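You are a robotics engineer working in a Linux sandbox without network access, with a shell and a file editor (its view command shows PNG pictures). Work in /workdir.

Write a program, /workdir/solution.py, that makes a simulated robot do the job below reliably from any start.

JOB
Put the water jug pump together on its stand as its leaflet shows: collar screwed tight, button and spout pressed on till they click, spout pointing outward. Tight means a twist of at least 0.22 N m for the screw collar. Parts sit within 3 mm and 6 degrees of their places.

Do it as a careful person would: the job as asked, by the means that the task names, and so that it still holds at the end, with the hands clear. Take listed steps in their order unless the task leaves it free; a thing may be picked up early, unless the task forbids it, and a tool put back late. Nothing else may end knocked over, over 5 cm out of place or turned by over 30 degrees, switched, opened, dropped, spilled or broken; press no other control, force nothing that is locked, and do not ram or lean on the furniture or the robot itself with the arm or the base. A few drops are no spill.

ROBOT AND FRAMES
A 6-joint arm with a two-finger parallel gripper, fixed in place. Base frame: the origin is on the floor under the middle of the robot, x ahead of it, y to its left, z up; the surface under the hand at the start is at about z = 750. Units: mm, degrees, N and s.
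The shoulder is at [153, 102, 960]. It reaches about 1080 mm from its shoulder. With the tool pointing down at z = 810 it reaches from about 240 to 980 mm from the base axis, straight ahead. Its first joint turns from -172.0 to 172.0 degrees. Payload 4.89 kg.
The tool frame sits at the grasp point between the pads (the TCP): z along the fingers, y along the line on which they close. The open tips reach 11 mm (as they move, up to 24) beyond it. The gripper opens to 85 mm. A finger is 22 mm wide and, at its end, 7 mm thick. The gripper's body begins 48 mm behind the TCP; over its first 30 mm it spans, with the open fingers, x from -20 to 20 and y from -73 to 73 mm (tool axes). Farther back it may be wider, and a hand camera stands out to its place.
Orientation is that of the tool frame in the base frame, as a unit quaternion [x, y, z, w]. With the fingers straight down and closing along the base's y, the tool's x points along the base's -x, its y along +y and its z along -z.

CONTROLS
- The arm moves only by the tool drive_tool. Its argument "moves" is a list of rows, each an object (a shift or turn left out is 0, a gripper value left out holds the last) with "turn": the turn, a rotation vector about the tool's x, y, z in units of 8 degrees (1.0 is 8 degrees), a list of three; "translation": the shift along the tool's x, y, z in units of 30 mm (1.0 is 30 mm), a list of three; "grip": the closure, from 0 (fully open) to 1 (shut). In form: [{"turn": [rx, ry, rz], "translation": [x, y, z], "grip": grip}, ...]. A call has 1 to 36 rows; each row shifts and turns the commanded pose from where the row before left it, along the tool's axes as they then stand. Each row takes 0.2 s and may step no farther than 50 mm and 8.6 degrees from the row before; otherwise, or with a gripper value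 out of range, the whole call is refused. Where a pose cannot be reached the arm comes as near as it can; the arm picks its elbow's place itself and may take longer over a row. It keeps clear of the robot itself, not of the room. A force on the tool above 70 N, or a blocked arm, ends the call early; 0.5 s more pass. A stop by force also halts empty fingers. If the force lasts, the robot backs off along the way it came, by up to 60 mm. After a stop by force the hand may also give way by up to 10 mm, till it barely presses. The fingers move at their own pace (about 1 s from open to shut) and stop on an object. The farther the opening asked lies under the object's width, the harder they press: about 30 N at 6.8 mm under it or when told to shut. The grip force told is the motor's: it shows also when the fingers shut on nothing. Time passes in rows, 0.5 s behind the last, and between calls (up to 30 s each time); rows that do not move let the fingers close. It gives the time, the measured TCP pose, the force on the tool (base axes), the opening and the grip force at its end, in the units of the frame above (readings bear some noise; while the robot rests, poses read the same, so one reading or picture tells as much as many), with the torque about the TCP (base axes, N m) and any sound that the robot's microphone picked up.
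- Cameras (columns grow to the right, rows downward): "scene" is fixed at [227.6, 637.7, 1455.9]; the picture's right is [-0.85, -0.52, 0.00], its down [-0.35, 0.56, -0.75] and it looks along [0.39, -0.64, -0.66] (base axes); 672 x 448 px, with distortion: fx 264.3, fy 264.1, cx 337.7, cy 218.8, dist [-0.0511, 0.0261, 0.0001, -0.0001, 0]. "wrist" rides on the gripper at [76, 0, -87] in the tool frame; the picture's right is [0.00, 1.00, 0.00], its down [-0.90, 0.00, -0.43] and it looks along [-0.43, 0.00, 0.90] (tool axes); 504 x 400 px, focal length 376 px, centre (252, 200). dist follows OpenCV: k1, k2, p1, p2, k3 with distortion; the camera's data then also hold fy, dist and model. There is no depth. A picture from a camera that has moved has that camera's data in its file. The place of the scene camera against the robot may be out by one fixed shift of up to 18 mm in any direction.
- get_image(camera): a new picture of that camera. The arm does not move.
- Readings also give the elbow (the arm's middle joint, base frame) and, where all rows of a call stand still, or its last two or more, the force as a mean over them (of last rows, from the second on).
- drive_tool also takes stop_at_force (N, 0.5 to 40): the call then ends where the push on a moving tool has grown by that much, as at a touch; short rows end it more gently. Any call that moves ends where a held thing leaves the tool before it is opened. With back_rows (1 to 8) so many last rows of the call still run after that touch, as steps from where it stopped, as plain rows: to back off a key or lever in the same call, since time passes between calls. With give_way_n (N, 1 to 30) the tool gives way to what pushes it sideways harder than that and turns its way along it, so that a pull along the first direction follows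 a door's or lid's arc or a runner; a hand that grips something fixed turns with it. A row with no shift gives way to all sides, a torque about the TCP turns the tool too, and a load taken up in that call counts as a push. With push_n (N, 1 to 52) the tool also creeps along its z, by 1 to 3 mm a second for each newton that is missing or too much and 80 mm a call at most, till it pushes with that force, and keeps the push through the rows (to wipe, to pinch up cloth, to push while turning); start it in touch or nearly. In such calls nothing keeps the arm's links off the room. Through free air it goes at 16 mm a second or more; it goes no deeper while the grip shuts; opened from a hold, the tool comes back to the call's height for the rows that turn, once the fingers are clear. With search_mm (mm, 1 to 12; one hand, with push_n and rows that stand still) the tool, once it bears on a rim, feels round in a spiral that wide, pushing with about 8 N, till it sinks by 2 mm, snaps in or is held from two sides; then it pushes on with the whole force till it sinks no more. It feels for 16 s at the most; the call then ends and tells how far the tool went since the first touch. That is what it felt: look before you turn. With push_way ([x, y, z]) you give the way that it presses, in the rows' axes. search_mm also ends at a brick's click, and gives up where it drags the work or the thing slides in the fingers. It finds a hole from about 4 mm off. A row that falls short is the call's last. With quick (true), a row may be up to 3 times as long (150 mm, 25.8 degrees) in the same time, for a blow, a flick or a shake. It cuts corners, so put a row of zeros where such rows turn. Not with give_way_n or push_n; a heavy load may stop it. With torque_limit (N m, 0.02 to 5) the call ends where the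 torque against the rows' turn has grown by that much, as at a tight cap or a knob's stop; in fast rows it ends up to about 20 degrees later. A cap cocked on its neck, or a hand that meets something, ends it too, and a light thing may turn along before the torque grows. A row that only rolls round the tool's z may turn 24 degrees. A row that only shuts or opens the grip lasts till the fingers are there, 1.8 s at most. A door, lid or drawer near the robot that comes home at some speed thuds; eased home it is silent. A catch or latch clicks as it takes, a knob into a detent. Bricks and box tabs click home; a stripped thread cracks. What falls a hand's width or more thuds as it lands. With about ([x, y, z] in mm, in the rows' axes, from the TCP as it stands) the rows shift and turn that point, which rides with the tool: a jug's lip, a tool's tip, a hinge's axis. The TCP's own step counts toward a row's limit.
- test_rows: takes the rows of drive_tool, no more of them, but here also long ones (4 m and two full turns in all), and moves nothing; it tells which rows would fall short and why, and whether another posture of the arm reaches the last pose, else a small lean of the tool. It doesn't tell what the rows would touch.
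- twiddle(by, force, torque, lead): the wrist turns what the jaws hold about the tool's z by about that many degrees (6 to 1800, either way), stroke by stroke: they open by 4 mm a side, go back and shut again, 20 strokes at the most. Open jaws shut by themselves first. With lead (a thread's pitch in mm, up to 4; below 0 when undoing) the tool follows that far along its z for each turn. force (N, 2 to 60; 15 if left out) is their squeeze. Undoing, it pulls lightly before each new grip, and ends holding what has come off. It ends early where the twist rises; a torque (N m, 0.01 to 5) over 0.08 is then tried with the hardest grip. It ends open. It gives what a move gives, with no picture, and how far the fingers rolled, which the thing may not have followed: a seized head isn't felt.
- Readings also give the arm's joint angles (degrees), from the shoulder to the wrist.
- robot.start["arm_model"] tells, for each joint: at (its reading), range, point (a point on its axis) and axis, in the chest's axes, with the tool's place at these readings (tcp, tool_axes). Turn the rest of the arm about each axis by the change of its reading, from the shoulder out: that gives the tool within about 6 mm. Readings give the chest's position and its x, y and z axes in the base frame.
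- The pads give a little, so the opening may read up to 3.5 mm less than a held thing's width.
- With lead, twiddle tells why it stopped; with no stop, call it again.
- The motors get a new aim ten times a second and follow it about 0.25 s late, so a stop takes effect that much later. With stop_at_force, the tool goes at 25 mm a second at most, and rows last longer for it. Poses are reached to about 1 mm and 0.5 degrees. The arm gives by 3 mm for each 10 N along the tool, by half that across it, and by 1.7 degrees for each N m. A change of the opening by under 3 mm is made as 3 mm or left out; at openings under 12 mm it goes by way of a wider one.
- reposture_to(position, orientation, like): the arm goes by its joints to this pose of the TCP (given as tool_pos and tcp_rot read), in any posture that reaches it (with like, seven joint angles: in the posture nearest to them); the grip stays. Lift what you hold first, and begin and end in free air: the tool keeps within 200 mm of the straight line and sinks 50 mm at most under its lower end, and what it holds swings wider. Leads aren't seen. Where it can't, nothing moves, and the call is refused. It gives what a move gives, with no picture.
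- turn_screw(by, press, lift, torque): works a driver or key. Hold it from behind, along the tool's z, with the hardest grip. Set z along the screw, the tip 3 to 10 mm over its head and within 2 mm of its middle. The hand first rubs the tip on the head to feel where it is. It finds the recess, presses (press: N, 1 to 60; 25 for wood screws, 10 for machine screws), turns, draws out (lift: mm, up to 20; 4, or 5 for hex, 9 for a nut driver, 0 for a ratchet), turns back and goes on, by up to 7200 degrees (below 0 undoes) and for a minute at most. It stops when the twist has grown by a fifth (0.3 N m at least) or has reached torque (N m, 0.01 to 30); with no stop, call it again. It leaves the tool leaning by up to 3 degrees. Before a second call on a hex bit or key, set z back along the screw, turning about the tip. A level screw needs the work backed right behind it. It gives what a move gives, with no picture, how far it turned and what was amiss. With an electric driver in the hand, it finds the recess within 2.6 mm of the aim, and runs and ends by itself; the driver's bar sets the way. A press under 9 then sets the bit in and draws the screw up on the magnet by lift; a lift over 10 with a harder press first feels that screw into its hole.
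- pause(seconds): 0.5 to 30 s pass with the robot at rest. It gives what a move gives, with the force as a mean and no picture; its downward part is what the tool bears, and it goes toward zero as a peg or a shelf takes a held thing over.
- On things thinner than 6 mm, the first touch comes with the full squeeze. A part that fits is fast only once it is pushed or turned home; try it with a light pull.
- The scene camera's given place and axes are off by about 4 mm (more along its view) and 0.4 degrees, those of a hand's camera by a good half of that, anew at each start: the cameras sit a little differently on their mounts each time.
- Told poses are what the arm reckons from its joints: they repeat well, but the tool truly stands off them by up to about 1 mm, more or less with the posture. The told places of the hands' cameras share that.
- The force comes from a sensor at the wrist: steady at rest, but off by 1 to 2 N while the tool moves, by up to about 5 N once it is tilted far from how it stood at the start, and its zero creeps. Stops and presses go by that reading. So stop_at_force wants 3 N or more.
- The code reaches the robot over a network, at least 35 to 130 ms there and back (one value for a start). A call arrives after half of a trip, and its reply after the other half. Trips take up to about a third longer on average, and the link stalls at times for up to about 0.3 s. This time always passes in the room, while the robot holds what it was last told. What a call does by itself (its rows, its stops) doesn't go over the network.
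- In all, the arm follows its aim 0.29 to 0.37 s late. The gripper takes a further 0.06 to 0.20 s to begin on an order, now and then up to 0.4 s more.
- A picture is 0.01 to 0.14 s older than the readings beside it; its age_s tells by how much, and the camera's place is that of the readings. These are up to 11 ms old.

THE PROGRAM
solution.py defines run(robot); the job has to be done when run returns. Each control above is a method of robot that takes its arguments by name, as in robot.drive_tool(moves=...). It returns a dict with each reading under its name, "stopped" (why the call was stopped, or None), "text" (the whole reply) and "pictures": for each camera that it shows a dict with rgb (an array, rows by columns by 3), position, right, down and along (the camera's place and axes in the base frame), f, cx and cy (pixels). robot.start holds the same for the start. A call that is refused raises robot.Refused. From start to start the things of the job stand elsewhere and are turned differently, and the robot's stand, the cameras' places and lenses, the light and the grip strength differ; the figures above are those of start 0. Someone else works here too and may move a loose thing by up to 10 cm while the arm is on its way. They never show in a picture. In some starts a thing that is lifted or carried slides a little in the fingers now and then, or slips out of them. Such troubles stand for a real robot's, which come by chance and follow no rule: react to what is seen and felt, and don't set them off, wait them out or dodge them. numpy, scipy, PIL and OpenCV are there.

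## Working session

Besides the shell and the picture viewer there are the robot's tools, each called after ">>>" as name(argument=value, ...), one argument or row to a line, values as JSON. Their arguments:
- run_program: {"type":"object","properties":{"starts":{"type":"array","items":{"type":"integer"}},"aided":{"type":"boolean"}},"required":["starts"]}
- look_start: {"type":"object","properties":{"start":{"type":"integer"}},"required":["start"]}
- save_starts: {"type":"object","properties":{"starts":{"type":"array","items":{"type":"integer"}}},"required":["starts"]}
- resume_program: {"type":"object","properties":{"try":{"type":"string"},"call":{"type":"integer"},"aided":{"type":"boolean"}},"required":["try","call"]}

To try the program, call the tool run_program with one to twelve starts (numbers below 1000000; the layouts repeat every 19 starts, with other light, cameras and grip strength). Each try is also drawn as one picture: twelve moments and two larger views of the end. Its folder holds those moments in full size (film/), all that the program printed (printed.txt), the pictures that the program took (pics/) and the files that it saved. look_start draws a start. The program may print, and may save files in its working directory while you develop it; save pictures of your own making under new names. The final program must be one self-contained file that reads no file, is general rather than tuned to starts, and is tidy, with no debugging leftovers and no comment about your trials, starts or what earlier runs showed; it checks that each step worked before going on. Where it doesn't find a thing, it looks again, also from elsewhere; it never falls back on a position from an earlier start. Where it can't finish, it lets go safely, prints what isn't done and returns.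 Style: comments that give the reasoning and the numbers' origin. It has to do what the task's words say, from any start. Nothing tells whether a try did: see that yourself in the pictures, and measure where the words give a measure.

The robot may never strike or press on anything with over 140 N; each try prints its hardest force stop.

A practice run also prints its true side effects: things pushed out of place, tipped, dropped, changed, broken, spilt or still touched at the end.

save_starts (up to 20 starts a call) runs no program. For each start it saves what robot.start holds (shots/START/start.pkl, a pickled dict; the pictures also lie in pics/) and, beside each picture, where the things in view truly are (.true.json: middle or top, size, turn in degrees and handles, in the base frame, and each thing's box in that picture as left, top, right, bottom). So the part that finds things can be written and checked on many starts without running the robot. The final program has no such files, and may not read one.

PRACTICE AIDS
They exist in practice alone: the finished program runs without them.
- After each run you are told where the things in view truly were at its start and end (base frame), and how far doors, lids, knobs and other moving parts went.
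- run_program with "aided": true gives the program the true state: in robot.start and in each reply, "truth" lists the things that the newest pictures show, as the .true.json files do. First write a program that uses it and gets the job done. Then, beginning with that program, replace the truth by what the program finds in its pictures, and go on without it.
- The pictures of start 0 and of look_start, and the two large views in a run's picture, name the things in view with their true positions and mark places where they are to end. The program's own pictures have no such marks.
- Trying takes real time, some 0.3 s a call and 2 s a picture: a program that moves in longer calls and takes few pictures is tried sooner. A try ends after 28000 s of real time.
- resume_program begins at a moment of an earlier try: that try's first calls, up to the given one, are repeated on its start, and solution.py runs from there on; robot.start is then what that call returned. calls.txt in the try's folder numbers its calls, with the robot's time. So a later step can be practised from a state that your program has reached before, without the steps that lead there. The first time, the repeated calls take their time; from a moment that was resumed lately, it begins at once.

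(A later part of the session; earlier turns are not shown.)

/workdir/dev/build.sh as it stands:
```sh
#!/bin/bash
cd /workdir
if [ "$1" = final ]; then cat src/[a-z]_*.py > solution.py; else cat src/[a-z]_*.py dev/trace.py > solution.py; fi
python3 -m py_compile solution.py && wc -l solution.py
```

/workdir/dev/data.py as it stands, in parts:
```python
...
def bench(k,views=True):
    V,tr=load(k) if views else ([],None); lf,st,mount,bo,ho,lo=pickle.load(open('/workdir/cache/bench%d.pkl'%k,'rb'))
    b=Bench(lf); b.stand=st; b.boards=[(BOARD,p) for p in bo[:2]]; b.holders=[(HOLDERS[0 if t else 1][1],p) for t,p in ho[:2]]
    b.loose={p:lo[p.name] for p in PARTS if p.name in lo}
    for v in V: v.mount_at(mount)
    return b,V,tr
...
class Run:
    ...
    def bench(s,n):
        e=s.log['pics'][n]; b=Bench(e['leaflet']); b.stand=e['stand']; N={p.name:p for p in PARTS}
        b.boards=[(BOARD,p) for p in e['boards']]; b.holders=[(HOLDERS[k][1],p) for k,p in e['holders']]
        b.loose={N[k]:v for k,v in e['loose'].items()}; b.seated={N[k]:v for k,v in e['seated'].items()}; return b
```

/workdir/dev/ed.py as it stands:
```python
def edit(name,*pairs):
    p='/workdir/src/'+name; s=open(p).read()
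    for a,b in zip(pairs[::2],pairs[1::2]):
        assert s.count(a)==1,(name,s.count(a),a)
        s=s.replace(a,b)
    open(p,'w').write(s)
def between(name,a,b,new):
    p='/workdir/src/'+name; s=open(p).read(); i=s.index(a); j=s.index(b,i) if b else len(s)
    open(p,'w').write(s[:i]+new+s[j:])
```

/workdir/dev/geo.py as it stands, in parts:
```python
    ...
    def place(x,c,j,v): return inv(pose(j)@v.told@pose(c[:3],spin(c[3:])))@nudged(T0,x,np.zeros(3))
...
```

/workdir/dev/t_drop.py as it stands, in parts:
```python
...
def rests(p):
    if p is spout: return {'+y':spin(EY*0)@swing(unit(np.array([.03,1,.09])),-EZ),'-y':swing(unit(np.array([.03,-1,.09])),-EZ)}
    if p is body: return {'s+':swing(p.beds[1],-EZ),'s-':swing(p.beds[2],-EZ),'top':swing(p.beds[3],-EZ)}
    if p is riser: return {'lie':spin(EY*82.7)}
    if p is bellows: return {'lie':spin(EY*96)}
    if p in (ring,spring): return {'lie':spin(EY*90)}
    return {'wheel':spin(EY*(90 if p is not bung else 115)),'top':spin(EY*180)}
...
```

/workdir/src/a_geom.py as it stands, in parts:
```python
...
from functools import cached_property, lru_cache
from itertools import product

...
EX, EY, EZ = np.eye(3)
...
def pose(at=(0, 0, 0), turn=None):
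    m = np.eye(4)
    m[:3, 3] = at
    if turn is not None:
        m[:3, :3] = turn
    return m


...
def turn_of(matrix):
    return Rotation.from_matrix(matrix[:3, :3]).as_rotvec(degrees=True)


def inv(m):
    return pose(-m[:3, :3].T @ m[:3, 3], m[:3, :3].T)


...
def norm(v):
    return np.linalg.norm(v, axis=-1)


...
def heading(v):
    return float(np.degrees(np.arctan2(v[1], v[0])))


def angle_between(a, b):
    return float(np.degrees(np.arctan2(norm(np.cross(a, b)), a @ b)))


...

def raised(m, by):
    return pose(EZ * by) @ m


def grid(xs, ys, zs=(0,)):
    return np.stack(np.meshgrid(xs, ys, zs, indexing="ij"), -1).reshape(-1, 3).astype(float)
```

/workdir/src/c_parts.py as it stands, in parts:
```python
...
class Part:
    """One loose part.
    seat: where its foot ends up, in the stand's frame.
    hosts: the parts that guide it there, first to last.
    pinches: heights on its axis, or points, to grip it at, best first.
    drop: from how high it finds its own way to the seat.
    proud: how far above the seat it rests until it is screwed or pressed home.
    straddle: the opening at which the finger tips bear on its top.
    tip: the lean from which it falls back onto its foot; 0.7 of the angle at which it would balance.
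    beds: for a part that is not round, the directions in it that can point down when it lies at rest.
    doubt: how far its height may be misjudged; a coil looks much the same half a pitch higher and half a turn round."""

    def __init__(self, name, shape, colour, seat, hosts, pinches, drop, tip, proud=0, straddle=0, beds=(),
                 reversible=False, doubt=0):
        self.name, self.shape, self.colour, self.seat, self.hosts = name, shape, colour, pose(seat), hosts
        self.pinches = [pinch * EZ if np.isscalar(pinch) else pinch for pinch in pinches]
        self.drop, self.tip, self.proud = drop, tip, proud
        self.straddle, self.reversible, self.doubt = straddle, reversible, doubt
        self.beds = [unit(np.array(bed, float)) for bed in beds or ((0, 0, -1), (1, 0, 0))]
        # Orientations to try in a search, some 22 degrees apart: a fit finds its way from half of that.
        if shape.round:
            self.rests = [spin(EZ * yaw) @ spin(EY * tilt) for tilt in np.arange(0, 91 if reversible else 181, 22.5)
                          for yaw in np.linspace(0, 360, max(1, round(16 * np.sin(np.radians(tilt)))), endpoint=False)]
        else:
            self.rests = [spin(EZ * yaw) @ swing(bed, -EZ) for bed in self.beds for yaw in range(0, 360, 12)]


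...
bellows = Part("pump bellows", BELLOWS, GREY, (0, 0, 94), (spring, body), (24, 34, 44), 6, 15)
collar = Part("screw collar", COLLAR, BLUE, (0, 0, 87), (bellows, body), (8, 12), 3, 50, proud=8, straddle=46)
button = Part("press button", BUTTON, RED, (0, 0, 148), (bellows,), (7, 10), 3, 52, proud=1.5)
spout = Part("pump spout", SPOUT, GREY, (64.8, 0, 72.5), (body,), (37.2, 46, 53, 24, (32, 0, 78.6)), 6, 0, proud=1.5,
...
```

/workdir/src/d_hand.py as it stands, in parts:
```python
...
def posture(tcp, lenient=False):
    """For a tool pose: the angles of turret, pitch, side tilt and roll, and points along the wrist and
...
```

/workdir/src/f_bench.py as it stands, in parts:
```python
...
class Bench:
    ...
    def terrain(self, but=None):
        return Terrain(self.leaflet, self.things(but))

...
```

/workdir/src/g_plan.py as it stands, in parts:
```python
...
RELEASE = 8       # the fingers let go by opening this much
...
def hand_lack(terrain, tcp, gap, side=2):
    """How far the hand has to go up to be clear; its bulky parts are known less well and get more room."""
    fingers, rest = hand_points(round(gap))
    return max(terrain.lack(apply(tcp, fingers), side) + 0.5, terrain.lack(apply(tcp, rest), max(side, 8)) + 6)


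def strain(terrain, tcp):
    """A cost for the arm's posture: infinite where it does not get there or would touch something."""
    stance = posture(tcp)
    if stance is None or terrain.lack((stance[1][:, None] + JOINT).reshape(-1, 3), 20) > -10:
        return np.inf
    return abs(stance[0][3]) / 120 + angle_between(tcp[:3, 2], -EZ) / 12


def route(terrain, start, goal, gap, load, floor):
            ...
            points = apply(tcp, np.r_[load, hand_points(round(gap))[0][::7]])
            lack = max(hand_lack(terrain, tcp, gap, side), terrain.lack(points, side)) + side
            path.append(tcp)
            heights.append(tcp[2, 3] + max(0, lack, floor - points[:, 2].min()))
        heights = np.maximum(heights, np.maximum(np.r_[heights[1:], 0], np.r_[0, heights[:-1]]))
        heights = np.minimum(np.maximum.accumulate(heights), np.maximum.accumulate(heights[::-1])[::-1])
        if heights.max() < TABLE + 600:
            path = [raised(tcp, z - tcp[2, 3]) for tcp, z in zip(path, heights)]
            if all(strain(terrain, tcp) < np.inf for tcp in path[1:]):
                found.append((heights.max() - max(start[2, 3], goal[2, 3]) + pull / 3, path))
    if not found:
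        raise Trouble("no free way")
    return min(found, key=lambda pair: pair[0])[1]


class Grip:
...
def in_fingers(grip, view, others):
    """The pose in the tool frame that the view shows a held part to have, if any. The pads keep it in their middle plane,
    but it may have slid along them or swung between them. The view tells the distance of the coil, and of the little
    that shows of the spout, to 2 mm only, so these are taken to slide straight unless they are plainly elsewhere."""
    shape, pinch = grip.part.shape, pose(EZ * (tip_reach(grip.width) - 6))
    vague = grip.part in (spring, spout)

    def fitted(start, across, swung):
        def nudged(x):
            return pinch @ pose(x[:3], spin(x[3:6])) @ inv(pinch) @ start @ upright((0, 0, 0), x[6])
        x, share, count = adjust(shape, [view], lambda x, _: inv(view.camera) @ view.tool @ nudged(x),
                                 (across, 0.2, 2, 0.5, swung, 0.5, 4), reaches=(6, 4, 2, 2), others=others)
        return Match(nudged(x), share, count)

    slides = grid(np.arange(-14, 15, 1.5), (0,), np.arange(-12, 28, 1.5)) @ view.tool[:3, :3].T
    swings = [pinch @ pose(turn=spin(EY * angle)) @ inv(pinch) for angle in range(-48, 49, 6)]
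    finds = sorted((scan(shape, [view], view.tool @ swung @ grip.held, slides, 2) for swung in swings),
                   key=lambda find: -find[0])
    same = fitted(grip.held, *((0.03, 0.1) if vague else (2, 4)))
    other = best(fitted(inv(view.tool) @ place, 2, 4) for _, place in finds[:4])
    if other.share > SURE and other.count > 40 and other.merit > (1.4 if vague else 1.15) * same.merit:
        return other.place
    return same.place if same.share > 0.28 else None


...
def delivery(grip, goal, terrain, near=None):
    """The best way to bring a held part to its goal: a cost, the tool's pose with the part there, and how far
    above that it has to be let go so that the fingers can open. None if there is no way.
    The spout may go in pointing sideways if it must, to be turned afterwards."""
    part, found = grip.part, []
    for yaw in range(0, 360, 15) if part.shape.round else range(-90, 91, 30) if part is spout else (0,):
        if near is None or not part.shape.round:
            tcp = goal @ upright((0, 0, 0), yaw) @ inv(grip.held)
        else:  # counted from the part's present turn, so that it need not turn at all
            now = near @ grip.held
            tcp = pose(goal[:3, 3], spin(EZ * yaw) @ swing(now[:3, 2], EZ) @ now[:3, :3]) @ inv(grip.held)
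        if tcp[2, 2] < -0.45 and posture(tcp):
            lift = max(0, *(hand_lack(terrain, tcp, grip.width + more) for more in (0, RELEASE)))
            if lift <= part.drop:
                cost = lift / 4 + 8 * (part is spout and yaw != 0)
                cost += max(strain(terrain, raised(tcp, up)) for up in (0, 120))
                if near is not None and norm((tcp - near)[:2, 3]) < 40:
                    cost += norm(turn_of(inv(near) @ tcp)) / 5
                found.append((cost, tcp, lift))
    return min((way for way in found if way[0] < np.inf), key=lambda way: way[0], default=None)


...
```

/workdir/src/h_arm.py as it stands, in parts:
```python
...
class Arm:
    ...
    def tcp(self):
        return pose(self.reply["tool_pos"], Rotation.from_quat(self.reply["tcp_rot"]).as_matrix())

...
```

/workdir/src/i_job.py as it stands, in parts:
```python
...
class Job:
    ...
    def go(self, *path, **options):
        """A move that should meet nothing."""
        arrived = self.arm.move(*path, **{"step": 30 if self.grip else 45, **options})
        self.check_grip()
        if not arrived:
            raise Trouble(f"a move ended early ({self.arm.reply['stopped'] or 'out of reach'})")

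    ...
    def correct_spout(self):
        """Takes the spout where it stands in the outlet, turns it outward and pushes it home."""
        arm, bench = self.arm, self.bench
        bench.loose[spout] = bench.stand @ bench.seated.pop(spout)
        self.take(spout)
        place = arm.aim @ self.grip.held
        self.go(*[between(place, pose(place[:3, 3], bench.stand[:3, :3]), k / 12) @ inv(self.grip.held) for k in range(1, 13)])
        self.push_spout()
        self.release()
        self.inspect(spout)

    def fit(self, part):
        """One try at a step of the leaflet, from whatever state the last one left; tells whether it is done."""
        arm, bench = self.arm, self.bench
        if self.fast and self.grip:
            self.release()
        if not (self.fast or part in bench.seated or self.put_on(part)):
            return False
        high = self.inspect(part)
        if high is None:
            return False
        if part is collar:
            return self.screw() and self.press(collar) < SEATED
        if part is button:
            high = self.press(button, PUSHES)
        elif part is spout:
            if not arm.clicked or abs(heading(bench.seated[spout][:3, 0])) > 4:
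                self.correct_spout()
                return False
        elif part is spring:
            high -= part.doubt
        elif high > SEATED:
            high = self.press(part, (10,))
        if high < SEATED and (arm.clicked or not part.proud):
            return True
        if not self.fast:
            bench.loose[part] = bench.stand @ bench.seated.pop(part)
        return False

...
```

```bash
cd /workdir && cat > /tmp/e.py <<'E'
exec(open('/workdir/dev/ed.py').read())
edit('a_geom.py','from itertools import product','from itertools import product, takewhile','\n\n\n\ndef raised','\n\n\ndef raised')
edit('g_plan.py',
'''            if all(strain(terrain, tcp) < np.inf for tcp in path[1:]):
''','''            fine = [strain(terrain, tcp) < np.inf for tcp in path[1:]]
            if all(fine) or not posture(start) and fine[-1] and fine == sorted(fine):  # it may start out of bounds
''',
'range(-90, 91, 30) if part is spout','range(-135, 136, 15) if part is spout',
"        if tcp[2, 2] < -0.45 and posture(tcp):\n","        if angle_between(tcp[:3, 2], -EZ) < part.lean and posture(tcp):\n",
"cost = lift / 4 + 8 * (part is spout and yaw != 0)","cost = lift / 4 + (8 + abs(yaw) / 90) * (part is spout and yaw != 0)",
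'''    def fitted(start, across, swung):''','''    def fitted(start, across, swung, turned):''',
'(across, 0.2, 2, 0.5, swung, 0.5, 4)','(across, 0.2, 2, 0.5, swung, 0.5, turned)',
'*((0.03, 0.1) if vague else (2, 4)))','*((0.03, 0.1, 4 if grip.part is spring else 0.5) if vague else (2, 4, 4)))',
'@ place, 2, 4) for','@ place, 2, 4, 4) for')
edit('c_parts.py','''    doubt: how far''','''    lean: how far the hand may lean as it brings the part; a leaning hand is about 1 mm less exact.
    doubt: how far''',
'reversible=False, doubt=0):','reversible=False, lean=63, doubt=0):',
'self.straddle, self.reversible, self.doubt = straddle, reversible, doubt','self.straddle, self.reversible, self.lean, self.doubt = straddle, reversible, lean, doubt',
'proud=8, straddle=46)','proud=8, straddle=46, lean=25)','3, 52, proud=1.5)','3, 52, proud=1.5, lean=25)')
edit('i_job.py','''        self.go(*[between(place, pose(place[:3, 3], bench.stand[:3, :3]), k / 12) @ inv(self.grip.held) for k in range(1, 13)])
''','''        terrain, turned = bench.terrain(), pose(place[:3, 3], bench.stand[:3, :3])
        count = int(norm(turn_of(inv(place) @ turned)) / 4) + 1
        path = (between(place, turned, (k + 1) / count) @ inv(self.grip.held) for k in range(count))
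        self.go(*takewhile(lambda tcp: hand_lack(terrain, tcp, arm.gap + RELEASE) <= 0 and posture(tcp), path))
''','''"""Takes the spout where it stands in the outlet, turns it outward and pushes it home."""''',
'''"""Takes the spout where it stands in the outlet, turns it outward as far as this grip allows, and pushes it home."""''',
'abs(heading(bench.seated[spout][:3, 0])) > 4','abs(heading(bench.seated[spout][:3, 0])) > 1.5')
E
python3 /tmp/e.py && sed -i "s/swing(unit(np.array(\[.03,1,.09\]))/swing(unit(np.array([.02,1,.105]))/; s/swing(unit(np.array(\[.03,-1,.09\]))/swing(unit(np.array([.02,-1,.105]))/" dev/t_drop.py && (OMP_NUM_THREADS=1 timeout 550 python3 dev/t_drop.py spout "range(19)" > /tmp/o1 2>&1 & OMP_NUM_THREADS=1 timeout 550 python3 dev/t_drop.py collar,button "range(19)" > /tmp/o2 2>&1; wait; cat /tmp/o1 /tmp/o2)
```

```text
pump spout +y 45ok+0 90>t90>45ok+0 120>t90>45ok+0 90>t90>45ok+0 120>t90>45ok+0 45ok+0 90>t90>45ok+0 FAIL(grip) 90>t90>45ok+0 90>t90>45ok+0 135>t90>45ok+0 90>t90>45ok+0 60ok+15 90>t90>45ok+0 90>t90>45ok+0 60ok+0 45ok+0 120>t90>45ok+0 90>t90>45ok+0 19s
pump spout -y 90>t90>45ok+0 90>t90>45ok-29 120>t90>45ok-59 90>t90>45ok-44 45ok-75 60ok-29 90>t90>45ok-29 FAIL(grip) 60ok-29 90>t90>45ok-60 90>t90>45ok-60 90>t90>45ok-44 60ok-60 90>t90>45ok-44 60ok-45 60ok-59 60ok-59 90>t90>45ok-44 FAIL(grip) 14s
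screw collar wheel 90>t0>0ok 60>t0>0ok 45>t0>0ok 60>t0>0ok 45>t0>0ok 45>t0>0ok 45>t0>0ok 45>t0>0ok 45>t0>0ok 45>t0>0ok 45>t0>0ok 90>t0>0ok 45>t0>0ok 45>t0>0ok 45>t0>0ok FAIL(grip) 45>t0>0ok 45>t0>0ok 90>t0>0ok 16s
screw collar top 135>t90>60>t0>0ok 135>t90>60>t0>0ok 135>t90>45>t0>0ok 135>t90>60>t0>0ok 135>t90>60>t0>0ok 135>t90>45>t0>0ok 135>t90>45>t0>0ok 135>t90>45>t0>0ok 135>t90>60>t0>0ok 135>t90>45>t0>0ok 135>t90>60>t0>0ok 135>t90>45>t0>0ok 135>t90>60>t0>0ok FAIL(grip) 135>t90>45>t0>0ok 135>t90>45>t0>0ok 135>t90>45>t0>0ok 135>t90>45>t0>0ok 135>t90>45>t0>0ok 34s
press button wheel 45>t0>0ok 45>t0>0ok 45>t0>0ok 90>t0>0ok 45>t0>0ok 90>t0>0ok 60>t0>0ok 45>t0>0ok 45>t0>0ok 45>t0>0ok 90>t0>0ok 45>t0>0ok 45>t0>0ok 90>t0>0ok 45>t0>0ok 60>t0>0ok 90>t0>0ok 90>t0>0ok 45>t0>0ok 17s
press button top 135>t90>45>t0>0ok 135>t90>60>t0>0ok 135>t90>60>t0>0ok 135>t90>60>t0>0ok 135>t90>45>t0>0ok FAIL(grip) 135>t90>45>t0>0ok 135>t90>45>t0>0ok 135>t90>60>t0>0ok 135>t90>60>t0>0ok 135>t90>60>t0>0ok 135>t90>60>t0>0ok 135>t90>60>t0>0ok 135>t90>90>t0>0ok 135>t90>45>t0>0ok 135>t90>45>t0>0ok FAIL(grip) 135>t90>45FAIL(no place ) 135>t90>45>t0>0ok 33s
```

```bash
cd /workdir && dev/build.sh
```

```text
1772 solution.py
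```

>>> run_program(
  starts=[64,65,72,76,77,78,79,80,81,82,83,84],
  aided=true,
)

```text
start 64: the program ran to its end; ended at 912 s after 508 calls; force stops 0; side effects: none; picture: runs/033_start64/film.png
truly, at the start (base frame, mm): pump stand middle [731.0, 333.0, 790.0], turned -37.0 degrees; neck bung middle [503.0, 253.0, 758.0], turned 140.0 degrees; pump body middle [401.0, 464.0, 783.0], turned -61.0 degrees; riser tube middle [493.0, 666.0, 784.0], turned 103.0 degrees; valve ring middle [414.0, 573.0, 757.0], turned 60.0 degrees; pump spring middle [548.0, 523.0, 790.0], turned -59.0 degrees; pump bellows middle [815.0, 75.0, 790.0], turned -155.0 degrees; screw collar middle [744.0, 116.0, 764.0], turned -55.0 degrees; press button middle [604.0, 236.0, 759.0], turned -146.0 degrees; pump spout middle [961.0, 149.0, 808.0], turned -40.0 degrees; pump parts board middle [549.0, 478.0, 770.0], turned -49.0 degrees
truly, at the end (base frame, mm): pump stand middle [731.0, 333.0, 790.0], turned -37.0 degrees; pump body middle [736.0, 329.0, 821.0], turned -37.0 degrees; pump bellows middle [720.0, 342.0, 876.0], turned -124.0 degrees; screw collar middle [720.0, 342.0, 847.0], turned 137.0 degrees; press button middle [720.0, 342.0, 908.0], turned -132.0 degrees; pump spout middle [797.0, 283.0, 866.0], turned -37.0 degrees; pump leaflet middle [845.0, 503.0, 883.0], turned -45.0 degrees; pump parts board middle [549.0, 478.0, 770.0], turned -49.0 degrees
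The pump is together.

start 65: the program ran to its end; ended at 842 s after 471 calls; force stops 0; side effects: none; picture: runs/033_start65/film.png
truly, at the start (base frame, mm): pump stand middle [631.0, -27.0, 790.0], turned -96.0 degrees; neck bung middle [420.0, 189.0, 758.0], turned 9.0 degrees; pump body middle [662.0, 171.0, 786.0], turned 62.0 degrees; riser tube middle [664.0, 301.0, 792.0], turned 39.0 degrees; valve ring middle [549.0, 337.0, 757.0], turned 65.0 degrees; pump spring middle [514.0, 32.0, 782.0], turned -11.0 degrees; pump bellows middle [672.0, -199.0, 790.0], turned 85.0 degrees; screw collar middle [462.0, -265.0, 760.0], turned 167.0 degrees; press button middle [616.0, -325.0, 767.0], turned 73.0 degrees; pump spout middle [691.0, -314.0, 808.0], turned -93.0 degrees; pump parts board middle [629.0, 204.0, 770.0], turned -89.0 degrees
truly, at the end (base frame, mm): pump stand middle [631.0, -27.0, 790.0], turned -96.0 degrees; pump body middle [631.0, -33.0, 821.0], turned -95.0 degrees; pump bellows middle [632.0, -12.0, 876.0], turned 101.0 degrees; screw collar middle [633.0, -12.0, 847.0], turned 11.0 degrees; press button middle [632.0, -12.0, 908.0], turned 79.0 degrees; pump spout middle [625.0, -109.0, 866.0], turned -95.0 degrees; pump parts board middle [629.0, 204.0, 770.0], turned -89.0 degrees; pump leaflet middle [878.0, 3.0, 883.0], turned -91.0 degrees
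Trying again: the riser tube slid in the fingers
Trying again: the pump bellows slid in the fingers
Trying again: the press button is no longer where it was
Trying again: the press button slipped out of the fingers
Trying again: the press button slipped out of the fingers
The pump is together.

start 72: the program ran to its end; ended at 1526 s after 925 calls; force stops 0; side effects: none; picture: runs/033_start72/film.png
truly, at the start (base frame, mm): pump stand middle [702.0, 122.0, 790.0], turned -98.0 degrees; neck bung middle [811.0, 492.0, 758.0], turned 49.0 degrees; pump body middle [531.0, 311.0, 781.0], turned 145.0 degrees; riser tube middle [733.0, 563.0, 784.0], turned 142.0 degrees; valve ring middle [629.0, 540.0, 757.0], turned -17.0 degrees; pump spring middle [664.0, 404.0, 790.0], turned 47.0 degrees; pump bellows middle [617.0, -60.0, 790.0], turned 36.0 degrees; screw collar middle [842.0, -134.0, 760.0], turned -91.0 degrees; press button middle [621.0, -170.0, 767.0], turned 85.0 degrees; pump spout middle [698.0, -133.0, 808.0], turned -90.0 degrees; spout board middle [644.0, -99.0, 764.0], turned -90.0 degrees; pump leaflet middle [923.0, 151.0, 883.0], turned -90.0 degrees
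truly, at the end (base frame, mm): pump stand middle [702.0, 122.0, 790.0], turned -98.0 degrees; pump body middle [702.0, 116.0, 822.0], turned -98.0 degrees; pump bellows middle [704.0, 136.0, 876.0], turned 51.0 degrees; screw collar middle [705.0, 136.0, 847.0], turned 126.0 degrees; press button middle [621.0, -170.0, 767.0], turned 85.0 degrees; pump spout middle [698.0, -133.0, 808.0], turned -90.0 degrees; pump leaflet middle [923.0, 151.0, 883.0], turned -90.0 degrees; spout board middle [644.0, -99.0, 764.0], turned -90.0 degrees; pump parts board middle [665.0, 365.0, 770.0], turned -90.0 degrees
Trying again: the press button is no longer where it was
Trying again: the press button is no longer where it was
Trying again: the press button is not in sight
Trying again: the press button is no longer where it was
Trying again: the press button is no longer where it was
Trying again: the press button is no longer where it was
Trying again: the press button is not in sight
Trying again: the press button is no longer where it was
Trying again: the press button is no longer where it was
Trying again: the press button is not in sight
Not done: press button, pump spout

start 76: the program ran to its end; ended at 736 s after 402 calls; force stops 0; side effects: none; picture: runs/033_start76/film.png
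truly, at the start (base frame, mm): pump stand middle [641.0, -75.0, 790.0], turned -71.0 degrees; neck bung middle [615.0, 273.0, 762.0], turned 123.0 degrees; pump body middle [733.0, 245.0, 787.0], turned 148.0 degrees; riser tube middle [626.0, 349.0, 784.0], turned -124.0 degrees; valve ring middle [563.0, 118.0, 765.0], turned -31.0 degrees; pump spring middle [478.0, 191.0, 782.0], turned -27.0 degrees; pump bellows middle [587.0, -401.0, 790.0], turned 161.0 degrees; screw collar middle [745.0, -361.0, 766.0], turned -79.0 degrees; press button middle [468.0, -260.0, 759.0], turned -175.0 degrees; pump spout middle [688.0, -345.0, 808.0], turned -85.0 degrees; pump parts board middle [636.0, 159.0, 770.0], turned -90.0 degrees
truly, at the end (base frame, mm): pump stand middle [641.0, -75.0, 790.0], turned -71.0 degrees; pump body middle [643.0, -80.0, 821.0], turned -70.0 degrees; pump bellows middle [636.0, -60.0, 876.0], turned -167.0 degrees; screw collar middle [636.0, -61.0, 847.0], turned 67.0 degrees; press button middle [636.0, -60.0, 908.0], turned -143.0 degrees; pump spout middle [670.0, -152.0, 866.0], turned -69.0 degrees; pump leaflet middle [875.0, -61.0, 883.0], turned -92.0 degrees; pump parts board middle [636.0, 159.0, 770.0], turned -90.0 degrees
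The pump is together.

start 77: the program ran to its end; ended at 921 s after 532 calls; force stops 0; side effects: none; picture: runs/033_start77/film.png
truly, at the start (base frame, mm): pump stand middle [686.0, 79.0, 790.0], turned -98.0 degrees; neck bung middle [527.0, 85.0, 758.0], turned 107.0 degrees; pump body middle [650.0, 383.0, 786.0], turned 101.0 degrees; riser tube middle [555.0, 217.0, 784.0], turned 100.0 degrees; valve ring middle [497.0, 236.0, 757.0], turned 24.0 degrees; pump spring middle [895.0, 406.0, 782.0], turned 128.0 degrees; pump bellows middle [483.0, -38.0, 782.0], turned 11.0 degrees; screw collar middle [651.0, -294.0, 764.0], turned 93.0 degrees; press button middle [891.0, -312.0, 759.0], turned -65.0 degrees; pump spout middle [712.0, -207.0, 808.0], turned -93.0 degrees; pump parts board middle [665.0, 315.0, 770.0], turned -90.0 degrees
truly, at the end (base frame, mm): pump stand middle [665.0, -16.0, 790.0], turned -106.0 degrees; pump body middle [664.0, -22.0, 821.0], turned -105.0 degrees; pump bellows middle [669.0, -2.0, 876.0], turned 18.0 degrees; screw collar middle [669.0, -2.0, 847.0], turned -10.0 degrees; press button middle [669.0, -2.0, 908.0], turned -45.0 degrees; pump spout middle [643.0, -95.0, 866.0], turned -106.0 degrees; spout board middle [686.0, 143.0, 783.0], turned -9.0 degrees; pump leaflet middle [901.0, 68.0, 883.0], turned -91.0 degrees
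Trying again: the stand is not in sight
Trying again: the stand is not in sight
Trying again: the stand is not in sight
Trying again: the stand is not in sight
The pump is together.

start 78: the program ran to its end; ended at 742 s after 433 calls; force stops 0; side effects: none; picture: runs/033_start78/film.png
truly, at the start (base frame, mm): pump stand middle [700.0, -170.0, 790.0], turned -95.0 degrees; neck bung middle [537.0, -13.0, 758.0], turned -179.0 degrees; pump body middle [612.0, 182.0, 780.0], turned 160.0 degrees; riser tube middle [824.0, 207.0, 784.0], turned -16.0 degrees; valve ring middle [746.0, 155.0, 765.0], turned -24.0 degrees; pump spring middle [821.0, 39.0, 790.0], turned -46.0 degrees; pump bellows middle [678.0, -424.0, 790.0], turned -154.0 degrees; screw collar middle [544.0, -425.0, 760.0], turned -173.0 degrees; press button middle [674.0, -514.0, 767.0], turned -15.0 degrees; pump spout middle [770.0, -449.0, 808.0], turned -90.0 degrees; pump parts board middle [724.0, 75.0, 770.0], turned -91.0 degrees
truly, at the end (base frame, mm): pump stand middle [700.0, -170.0, 790.0], turned -95.0 degrees; pump body middle [700.0, -176.0, 821.0], turned -94.0 degrees; pump bellows middle [701.0, -155.0, 876.0], turned -122.0 degrees; screw collar middle [701.0, -156.0, 847.0], turned 35.0 degrees; press button middle [701.0, -155.0, 908.0], turned 17.0 degrees; pump spout middle [694.0, -252.0, 866.0], turned -95.0 degrees; pump parts board middle [724.0, 75.0, 770.0], turned -91.0 degrees; pump leaflet middle [967.0, -185.0, 883.0], turned -93.0 degrees
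Trying again: the fingers did not close on the valve ring
The pump is together.

start 79: the program ran to its end; ended at 788 s after 439 calls; force stops 0; side effects: none; picture: runs/033_start79/film.png
truly, at the start (base frame, mm): pump stand middle [650.0, 76.0, 790.0], turned -87.0 degrees; neck bung middle [510.0, 392.0, 764.0], turned -143.0 degrees; pump body middle [478.0, 281.0, 778.0], turned 7.0 degrees; riser tube middle [812.0, 358.0, 784.0], turned -99.0 degrees; valve ring middle [660.0, 280.0, 765.0], turned 14.0 degrees; pump spring middle [497.0, 65.0, 782.0], turned -138.0 degrees; pump bellows middle [466.0, 142.0, 782.0], turned 23.0 degrees; screw collar middle [529.0, -267.0, 765.0], turned -29.0 degrees; press button middle [440.0, -76.0, 759.0], turned 62.0 degrees; pump spout middle [676.0, -211.0, 808.0], turned -92.0 degrees; pump parts board middle [615.0, 315.0, 770.0], turned -90.0 degrees
truly, at the end (base frame, mm): pump stand middle [650.0, 76.0, 790.0], turned -87.0 degrees; pump body middle [650.0, 70.0, 821.0], turned -86.0 degrees; pump bellows middle [648.0, 91.0, 876.0], turned 8.0 degrees; screw collar middle [649.0, 90.0, 847.0], turned -93.0 degrees; press button middle [648.0, 91.0, 908.0], turned 82.0 degrees; pump spout middle [656.0, -6.0, 866.0], turned -86.0 degrees; pump leaflet middle [857.0, 67.0, 883.0], turned -87.0 degrees; pump parts board middle [615.0, 315.0, 770.0], turned -90.0 degrees; spout board middle [622.0, -174.0, 764.0], turned -92.0 degrees
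Trying again: the fingers did not close on the press button
The pump is together.

start 80: the program ran to its end; ended at 716 s after 417 calls; force stops 0; side effects: none; picture: runs/033_start80/film.png
truly, at the start (base frame, mm): pump stand middle [694.0, -215.0, 790.0], turned -88.0 degrees; neck bung middle [736.0, 156.0, 758.0], turned -77.0 degrees; pump body middle [529.0, 9.0, 781.0], turned -129.0 degrees; riser tube middle [678.0, -30.0, 792.0], turned 106.0 degrees; valve ring middle [920.0, 41.0, 757.0], turned -105.0 degrees; pump spring middle [508.0, -131.0, 782.0], turned -60.0 degrees; pump bellows middle [548.0, -225.0, 782.0], turned 7.0 degrees; screw collar middle [571.0, -661.0, 760.0], turned 96.0 degrees; press button middle [527.0, -455.0, 759.0], turned -165.0 degrees; pump spout middle [738.0, -470.0, 808.0], turned -88.0 degrees; spout board middle [682.0, -437.0, 764.0], turned -88.0 degrees
truly, at the end (base frame, mm): pump stand middle [694.0, -215.0, 790.0], turned -88.0 degrees; pump body middle [694.0, -221.0, 821.0], turned -87.0 degrees; pump bellows middle [693.0, -200.0, 876.0], turned 25.0 degrees; screw collar middle [693.0, -200.0, 847.0], turned -47.0 degrees; press button middle [693.0, -200.0, 908.0], turned -135.0 degrees; pump spout middle [697.0, -297.0, 866.0], turned -88.0 degrees; pump parts board middle [665.0, 15.0, 770.0], turned -90.0 degrees; pump leaflet middle [914.0, -219.0, 883.0], turned -89.0 degrees
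The pump is together.

start 81: the program ran to its end; ended at 945 s after 534 calls; force stops 0; side effects: none; picture: runs/033_start81/film.png
truly, at the start (base frame, mm): pump stand middle [675.0, 45.0, 790.0], turned -90.0 degrees; neck bung middle [719.0, 422.0, 758.0], turned 91.0 degrees; pump body middle [557.0, 233.0, 786.0], turned -174.0 degrees; riser tube middle [558.0, 134.0, 784.0], turned 167.0 degrees; valve ring middle [799.0, 284.0, 757.0], turned -2.0 degrees; pump spring middle [887.0, 324.0, 782.0], turned 142.0 degrees; pump bellows middle [585.0, -286.0, 790.0], turned -16.0 degrees; screw collar middle [541.0, -33.0, 760.0], turned -117.0 degrees; press button middle [850.0, -282.0, 759.0], turned 165.0 degrees; pump spout middle [735.0, -282.0, 808.0], turned -95.0 degrees; pump leaflet middle [915.0, 14.0, 883.0], turned -87.0 degrees; pump parts board middle [665.0, 265.0, 770.0], turned -90.0 degrees; spout board middle [683.0, -244.0, 764.0], turned -95.0 degrees
truly, at the end (base frame, mm): pump stand middle [675.0, 45.0, 790.0], turned -90.0 degrees; pump body middle [675.0, 38.0, 821.0], turned -89.0 degrees; pump bellows middle [675.0, 59.0, 876.0], turned 14.0 degrees; screw collar middle [674.0, 59.0, 847.0], turned 87.0 degrees; press button middle [675.0, 59.0, 908.0], turned -164.0 degrees; pump spout middle [677.0, -38.0, 866.0], turned -89.0 degrees; pump leaflet middle [915.0, 14.0, 883.0], turned -87.0 degrees; pump parts board middle [665.0, 265.0, 770.0], turned -90.0 degrees
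Trying again: the pump body slipped out of the fingers
Trying again: the pump body slipped out of the fingers
The pump is together.

start 82: the program ran to its end; ended at 696 s after 407 calls; force stops 0; side effects: none; picture: runs/033_start82/film.png
truly, at the start (base frame, mm): pump stand middle [742.0, 71.0, 790.0], turned -103.0 degrees; neck bung middle [747.0, 303.0, 766.0], turned -78.0 degrees; pump body middle [644.0, 314.0, 786.0], turned -72.0 degrees; riser tube middle [873.0, 476.0, 784.0], turned -48.0 degrees; valve ring middle [757.0, 219.0, 765.0], turned -38.0 degrees; pump spring middle [937.0, 366.0, 782.0], turned 39.0 degrees; pump bellows middle [815.0, -124.0, 790.0], turned -19.0 degrees; screw collar middle [681.0, -149.0, 768.0], turned -2.0 degrees; press button middle [545.0, -190.0, 759.0], turned 25.0 degrees; pump spout middle [772.0, -216.0, 808.0], turned -90.0 degrees; spout board middle [717.0, -181.0, 764.0], turned -90.0 degrees
truly, at the end (base frame, mm): pump stand middle [742.0, 71.0, 790.0], turned -103.0 degrees; pump body middle [741.0, 64.0, 821.0], turned -103.0 degrees; pump bellows middle [746.0, 84.0, 876.0], turned -35.0 degrees; screw collar middle [745.0, 84.0, 847.0], turned -155.0 degrees; press button middle [746.0, 84.0, 908.0], turned 57.0 degrees; pump spout middle [724.0, -10.0, 866.0], turned -104.0 degrees; pump leaflet middle [974.0, 66.0, 883.0], turned -90.0 degrees; pump parts board middle [715.0, 315.0, 770.0], turned -90.0 degrees; spout board middle [718.0, -182.0, 764.0], turned -90.0 degrees
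The pump is together.

start 83: the program ran to its end; ended at 763 s after 422 calls; force stops 0; side effects: none; picture: runs/033_start83/film.png
truly, at the start (base frame, mm): pump stand middle [731.0, 333.0, 790.0], turned -37.0 degrees; neck bung middle [503.0, 253.0, 758.0], turned 140.0 degrees; pump body middle [401.0, 464.0, 783.0], turned -61.0 degrees; riser tube middle [493.0, 666.0, 784.0], turned 103.0 degrees; valve ring middle [414.0, 573.0, 757.0], turned 60.0 degrees; pump spring middle [548.0, 523.0, 790.0], turned -59.0 degrees; pump bellows middle [815.0, 75.0, 790.0], turned -155.0 degrees; screw collar middle [744.0, 116.0, 764.0], turned -55.0 degrees; press button middle [604.0, 236.0, 759.0], turned -146.0 degrees; pump spout middle [961.0, 149.0, 808.0], turned -40.0 degrees; pump parts board middle [549.0, 478.0, 770.0], turned -49.0 degrees
truly, at the end (base frame, mm): pump stand middle [731.0, 333.0, 790.0], turned -37.0 degrees; pump body middle [736.0, 330.0, 821.0], turned -36.0 degrees; pump bellows middle [720.0, 342.0, 876.0], turned -123.0 degrees; screw collar middle [719.0, 342.0, 847.0], turned 137.0 degrees; press button middle [720.0, 342.0, 908.0], turned -131.0 degrees; pump spout middle [797.0, 285.0, 866.0], turned -38.0 degrees; pump leaflet middle [845.0, 503.0, 883.0], turned -45.0 degrees; pump parts board middle [549.0, 478.0, 770.0], turned -49.0 degrees
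The pump is together.

start 84: the program ran to its end; ended at 712 s after 420 calls; force stops 0; side effects: none; picture: runs/033_start84/film.png
truly, at the start (base frame, mm): pump stand middle [631.0, -27.0, 790.0], turned -96.0 degrees; neck bung middle [420.0, 189.0, 758.0], turned 9.0 degrees; pump body middle [662.0, 171.0, 786.0], turned 62.0 degrees; riser tube middle [664.0, 301.0, 792.0], turned 39.0 degrees; valve ring middle [549.0, 337.0, 757.0], turned 65.0 degrees; pump spring middle [514.0, 32.0, 782.0], turned -11.0 degrees; pump bellows middle [672.0, -199.0, 790.0], turned 85.0 degrees; screw collar middle [462.0, -265.0, 760.0], turned 167.0 degrees; press button middle [616.0, -325.0, 767.0], turned 73.0 degrees; pump spout middle [691.0, -314.0, 808.0], turned -93.0 degrees; pump parts board middle [629.0, 204.0, 770.0], turned -89.0 degrees
truly, at the end (base frame, mm): pump stand middle [631.0, -27.0, 790.0], turned -96.0 degrees; pump body middle [630.0, -32.0, 821.0], turned -94.0 degrees; pump bellows middle [632.0, -11.0, 876.0], turned 102.0 degrees; screw collar middle [632.0, -12.0, 847.0], turned 13.0 degrees; press button middle [632.0, -11.0, 908.0], turned 89.0 degrees; pump spout middle [624.0, -108.0, 866.0], turned -96.0 degrees; pump parts board middle [629.0, 204.0, 770.0], turned -89.0 degrees; pump leaflet middle [878.0, 3.0, 883.0], turned -91.0 degrees
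The pump is together.
```

```bash
cd /workdir && grep -A22 "> fit press button" runs/033_start72/trace.txt | cut -c1-170 | head -40; echo; head -50 runs/033_start77/trace.txt | cut -c1-170; grep -B4 -A4 "did not close" runs/033_start7[89]/trace.txt | cut -c1-200
```

```text
 323  78   68 > fit press button
 332  80   68   find press button 0.00 
 344  84   69   find press button 0.00 
 349  86   70   find press button 0.00 
 370  96   70   survey 2 10
 377  98   71   locate press button [ 621.3 -170.   757.9] t1.3 y0 ERR [ 0.5 -0.1  0.3] tilt 1/0
 382  99   72   ! take press button Trouble('the press button is no longer where it was')
 382  99   72 ! fit press button Trouble('the press button is no longer where it was')
 382  99   72 > fit press button
 391 101   72   find press button 0.00 
 396 103   73   find press button 0.00 
 419 113   74   survey 1 10
 426 115   75   locate press button [ 621.2 -169.7  758. ] t1.5 y0 ERR [0.5 0.3 0.5] tilt 1/0
 431 116   75   ! take press button Trouble('the press button is no longer where it was')
 431 116   75 ! fit press button Trouble('the press button is no longer where it was')
 431 116   75 > fit press button
 440 118   75   find press button 0.00 
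 445 120   76   find press button 0.00 
 468 130   77   survey 1 10
 475 132   78   find press button 0.00 
 480 134   78   find press button 0.00 
 504 144   79   survey 3 10
 511 146   80   find press button 0.00 
 516 148   81   find press button 0.00 
 516 148   81   ! locate press button Trouble('the press button is not in sight')
 516 148   81   ! take press button Trouble('the press button is not in sight')
 516 148   81 ! fit press button Trouble('the press button is not in sight')
 516 148   81 > fit press button
 538 158   82   survey 0 10
 545 160   83   find press button 0.00 
 550 162   83   find press button 0.00 
 571 172   84   survey 2 10
 578 174   85   locate press button [ 621.  -169.9  758.1] t1.7 y0 ERR [0.3 0.1 0.6] tilt 2/0
 583 175   85   ! take press button Trouble('the press button is no longer where it was')
 583 175   85 ! fit press button Trouble('the press button is no longer where it was')
 583 175   85 > fit press button
 592 177   86   locate press button [ 621.5 -169.9  757.8] t1.2 y0 ERR [0.7 0.  0.2] tilt 1/0
 597 178   86   ! take press button Trouble('the press button is no longer where it was')
 597 178   86 ! fit press button Trouble('the press button is no longer where it was')
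 597 178   86 > fit press button

   0   0    0 > explore 
   8   4    3   find_leaflet  [889.7  70.6 750. ] t0.0 y-90
  30  14    3   survey  10
  40  18   37 explore  stand [687.6  93.6 750. ] t0.0 y-98 mount [ 1.2 -1.  -2.2] boards 2 missing []
  40  18   37 > fit neck bung
  47  20   37   locate neck bung [526.3  84.9 750.2] t0.2 y0 ERR [-0.7 -0.   0.2] tilt 0/0
  55  21   37   take neck bung gap 52.7 force 30 slant 0 pose [-6. -0.  0. -1.]
  57  22   37   in_fingers [-0.8 -0.2 -0.4] [ 0.3 -0.4 -0. ] 0.86 ERR [ 0.5 -0.3  0. ] tilt 0/0
  61  23   38   in_fingers [ 0.3 -0.  -0.3] [0.2 0.4 0. ] 0.91 ERR [0.1 0.1 0.9] tilt 1/1
  63  24   38   in_fingers [ 0.1 -0.  -0.2] [0.1 0.1 0. ] 0.92 ERR [-0.2 -0.2  0.8] tilt 0/0
  65  24   38   insert neck bung True at [ 0.  -0.  62.2] t0.3 y144
  73  26   38   inspect neck bung 0.3 [ 0.2  0.  57.3] t0.0 y144 ERR [-0.5  0.7  0.4] tilt 0/0
  73  26   38 fit neck bung True
  73  26   38 > fit pump body
  78  28   41   locate pump body [653.8 363.  758. ] t0.3 y101 ERR [-0.3  0.6  0.6] tilt 0/0
  86  29   44   take pump body gap 49.7 force 30 slant 0 pose [ 20.   0.   0. -21.]
  88  30   44   in_fingers [-0.1 -0.2 -0.5] [0.2 0.5 0. ] 0.82 ERR [0.  0.9 0.8] tilt 0/0
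  93  31   44   in_fingers [ 0.2 -0.  -0.2] [-0.   0.1  0. ] 0.81 ERR [-0.6  0.6  1.4] tilt 0/0
  95  32   44   in_fingers [ 0.  0. -0.] [-0.  0.  0.] 0.82 ERR [0.  0.2 0.8] tilt 0/0
  98  32   45   drive 4 False tcp [689.1  93.4 852.6] F [0.2, -0.1, 1.2] T [0.02, 0.0, 0.0] gap 49.7/29.6 stopped in row 4: the force on the tool changed by as much a []
  98  32   45   insert pump body True at [ 0.6  0.7 44.2] t0.2 y-0
 105  34   46   inspect pump body 0.8 [ 0.3  0.7 43.8] t0.0 y-0 ERR [-0.8 -0.4  0.3] tilt 0/0
 105  34   46 fit pump body True
 105  34   46 > fit riser tube
 110  36   46   locate riser tube [554.1 217.1 750.5] t0.2 y0 ERR [-0.9  0.   0.5] tilt 0/0
 118  37   48   take riser tube gap 12.1 force 28 slant 0 pose [ 9. -0. -0.  1.]
 120  38   48   in_fingers [-0.4 -0.3  0. ] [ 0.5  0.2 -0. ] 0.81 ERR [ 0.2 -0.   0.7] tilt 0/0
 124  39   48   in_fingers [ 0.3  0.  -0.4] [-0.   0.1  0. ] 0.84 ERR [-0.4  0.   1. ] tilt 0/0
 126  40   48   in_fingers [ 0.3  0.  -0.5] [-0. -0.  0.] 0.85 ERR [-0.7  0.   1.4] tilt 0/0
 128  40   49   insert riser tube True at [ 0.2  1.3 49.9] t0.2 y83
 136  42   49   inspect riser tube 0.9 [ 0.2  0.9 32.9] t0.0 y83 ERR [-0.4  0.6  0.9] tilt 0/0
 136  42   49 fit riser tube True
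 136  42   49 > fit valve ring
 143  44   49   locate valve ring [496.4 236.6 750.2] t0.7 y0 ERR [-0.7  0.5  0.2] tilt 1/0
 151  45   50   take valve ring gap 21.6 force 31 slant 0 pose [13.  0. -0. -1.]
 153  46   50   in_fingers [-0.5 -0.1 -0.4] [ 0.1 -0.8 -0. ] 0.70 ERR [-0.3  0.7  1. ] tilt 1/0
 157  47   50   in_fingers [ 0.4 -0.  -0.6] [-0.   0.9  0. ] 0.82 ERR [-0.2 -0.2  1. ] tilt 1/1
 159  48   51   in_fingers [ 0.  -0.  -0.1] [-0.  -0.5  0. ] 0.80 ERR [0.  0.2 1. ] tilt 0/0
 161  48   51   insert valve ring True at [ 0.3  0.8 95.3] t0.0 y83
 169  50   51   inspect valve ring 0.7 [-0.1 -0.5 81.7] t0.0 y83 ERR [-0.9 -0.1  0.8] tilt 0/0
 169  50   51 fit valve ring True
 169  50   51 > fit pump spring
 176  52   52   locate pump spring [894.3 406.3 750.3] t0.0 y131 ERR [-0.7  0.3  0.8] tilt 0/0
 184  53   52   take pump spring gap 29.5 force 35 slant 10 pose [18. 10. -1.  7.]
 186  54   52   in_fingers [-0.   0.1 -1. ] [ 0.  -0.   0.5] 0.51 ERR [-1.1  0.   1.7] tilt 0/0
 190  55   53   in_fingers [-0.   0.3 -0.3] [ 0.1 -0.   1.2] 0.44 ERR [-0.9  0.7  1.9] tilt 0/0
 192  56   53   in_fingers [ 0.   0.1 -0.2] [ 0.6 -0.   1.4] 0.50 ERR [-0.9  1.1  1.8] tilt 0/0
 194  56   53   drive 4 False tcp [686.9  93.9 882.5] F [-0.1, -0.7, 0.7] T [0.08, -0.04, 0.04] gap 29.5/34.7 stopped in row 24: the force on the tool changed by as much 
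 194  56   53   insert pump spring True at [-0.3 -0.9 80.1] t0.1 y-134
 201  58   54   inspect pump spring 1.2 [ 0.1 -0.5 79.2] t0.0 y-127 ERR [-1.  -0.1  0.7] tilt 0/0
runs/033_start78/trace.txt- 137  40   46   inspect riser tube 1.0 [ 0.2  0.5 33. ] t0.0 y80 ERR [ 0.1 -0.6  0.9] tilt 0/0
runs/033_start78/trace.txt- 137  40   46 fit riser tube True
runs/033_start78/trace.txt- 137  40   46 > fit valve ring
runs/033_start78/trace.txt- 144  42   46   locate valve ring [746.5 154.8 758.2] t0.9 y0 ERR [ 0.4 -0.1  0.2] tilt 1/0
runs/033_start78/trace.txt: 154  43   47   ! take valve ring Trouble('the fingers did not close on the valve ring')
runs/033_start78/trace.txt: 154  43   47 ! fit valve ring Trouble('the fingers did not close on the valve ring')
runs/033_start78/trace.txt- 154  43   47 > fit valve ring
runs/033_start78/trace.txt- 163  45   47   find valve ring 0.00 
runs/033_start78/trace.txt- 175  49   48   locate valve ring [718.5  73.9 757.4] t0.7 y-0 ERR [ 0.4 -0.  -0.6] tilt 1/0
runs/033_start78/trace.txt- 183  50   49   take valve ring gap 21.2 force 30 slant 0 pose [-5. -0. -0.  3.]
--
runs/033_start79/trace.txt- 323  76   63   press screw collar -0.2545939215094677
runs/033_start79/trace.txt- 323  76   63 fit screw collar True
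runs/033_start79/trace.txt- 323  76   63 > fit press button
runs/033_start79/trace.txt- 332  78   64   locate press button [440.1 -76.2 749.5] t0.7 y-0 ERR [ 0.3 -0.2 -0. ] tilt 1/0
runs/033_start79/trace.txt: 342  79   64   ! take press button Trouble('the fingers did not close on the press button')
runs/033_start79/trace.txt: 342  79   64 ! fit press button Trouble('the fingers did not close on the press button')
runs/033_start79/trace.txt- 342  79   64 > fit press button
runs/033_start79/trace.txt- 351  81   64   find press button 0.00 
runs/033_start79/trace.txt- 363  85   65   locate press button [429.3  11.3 748.8] t0.1 y-0 ERR [ 0.3  0.3 -0.7] tilt 0/0
runs/033_start79/trace.txt- 371  86   65   take press button gap 48.5 force 35 slant 0 pose [-20.   0.   0.  -6.]
```

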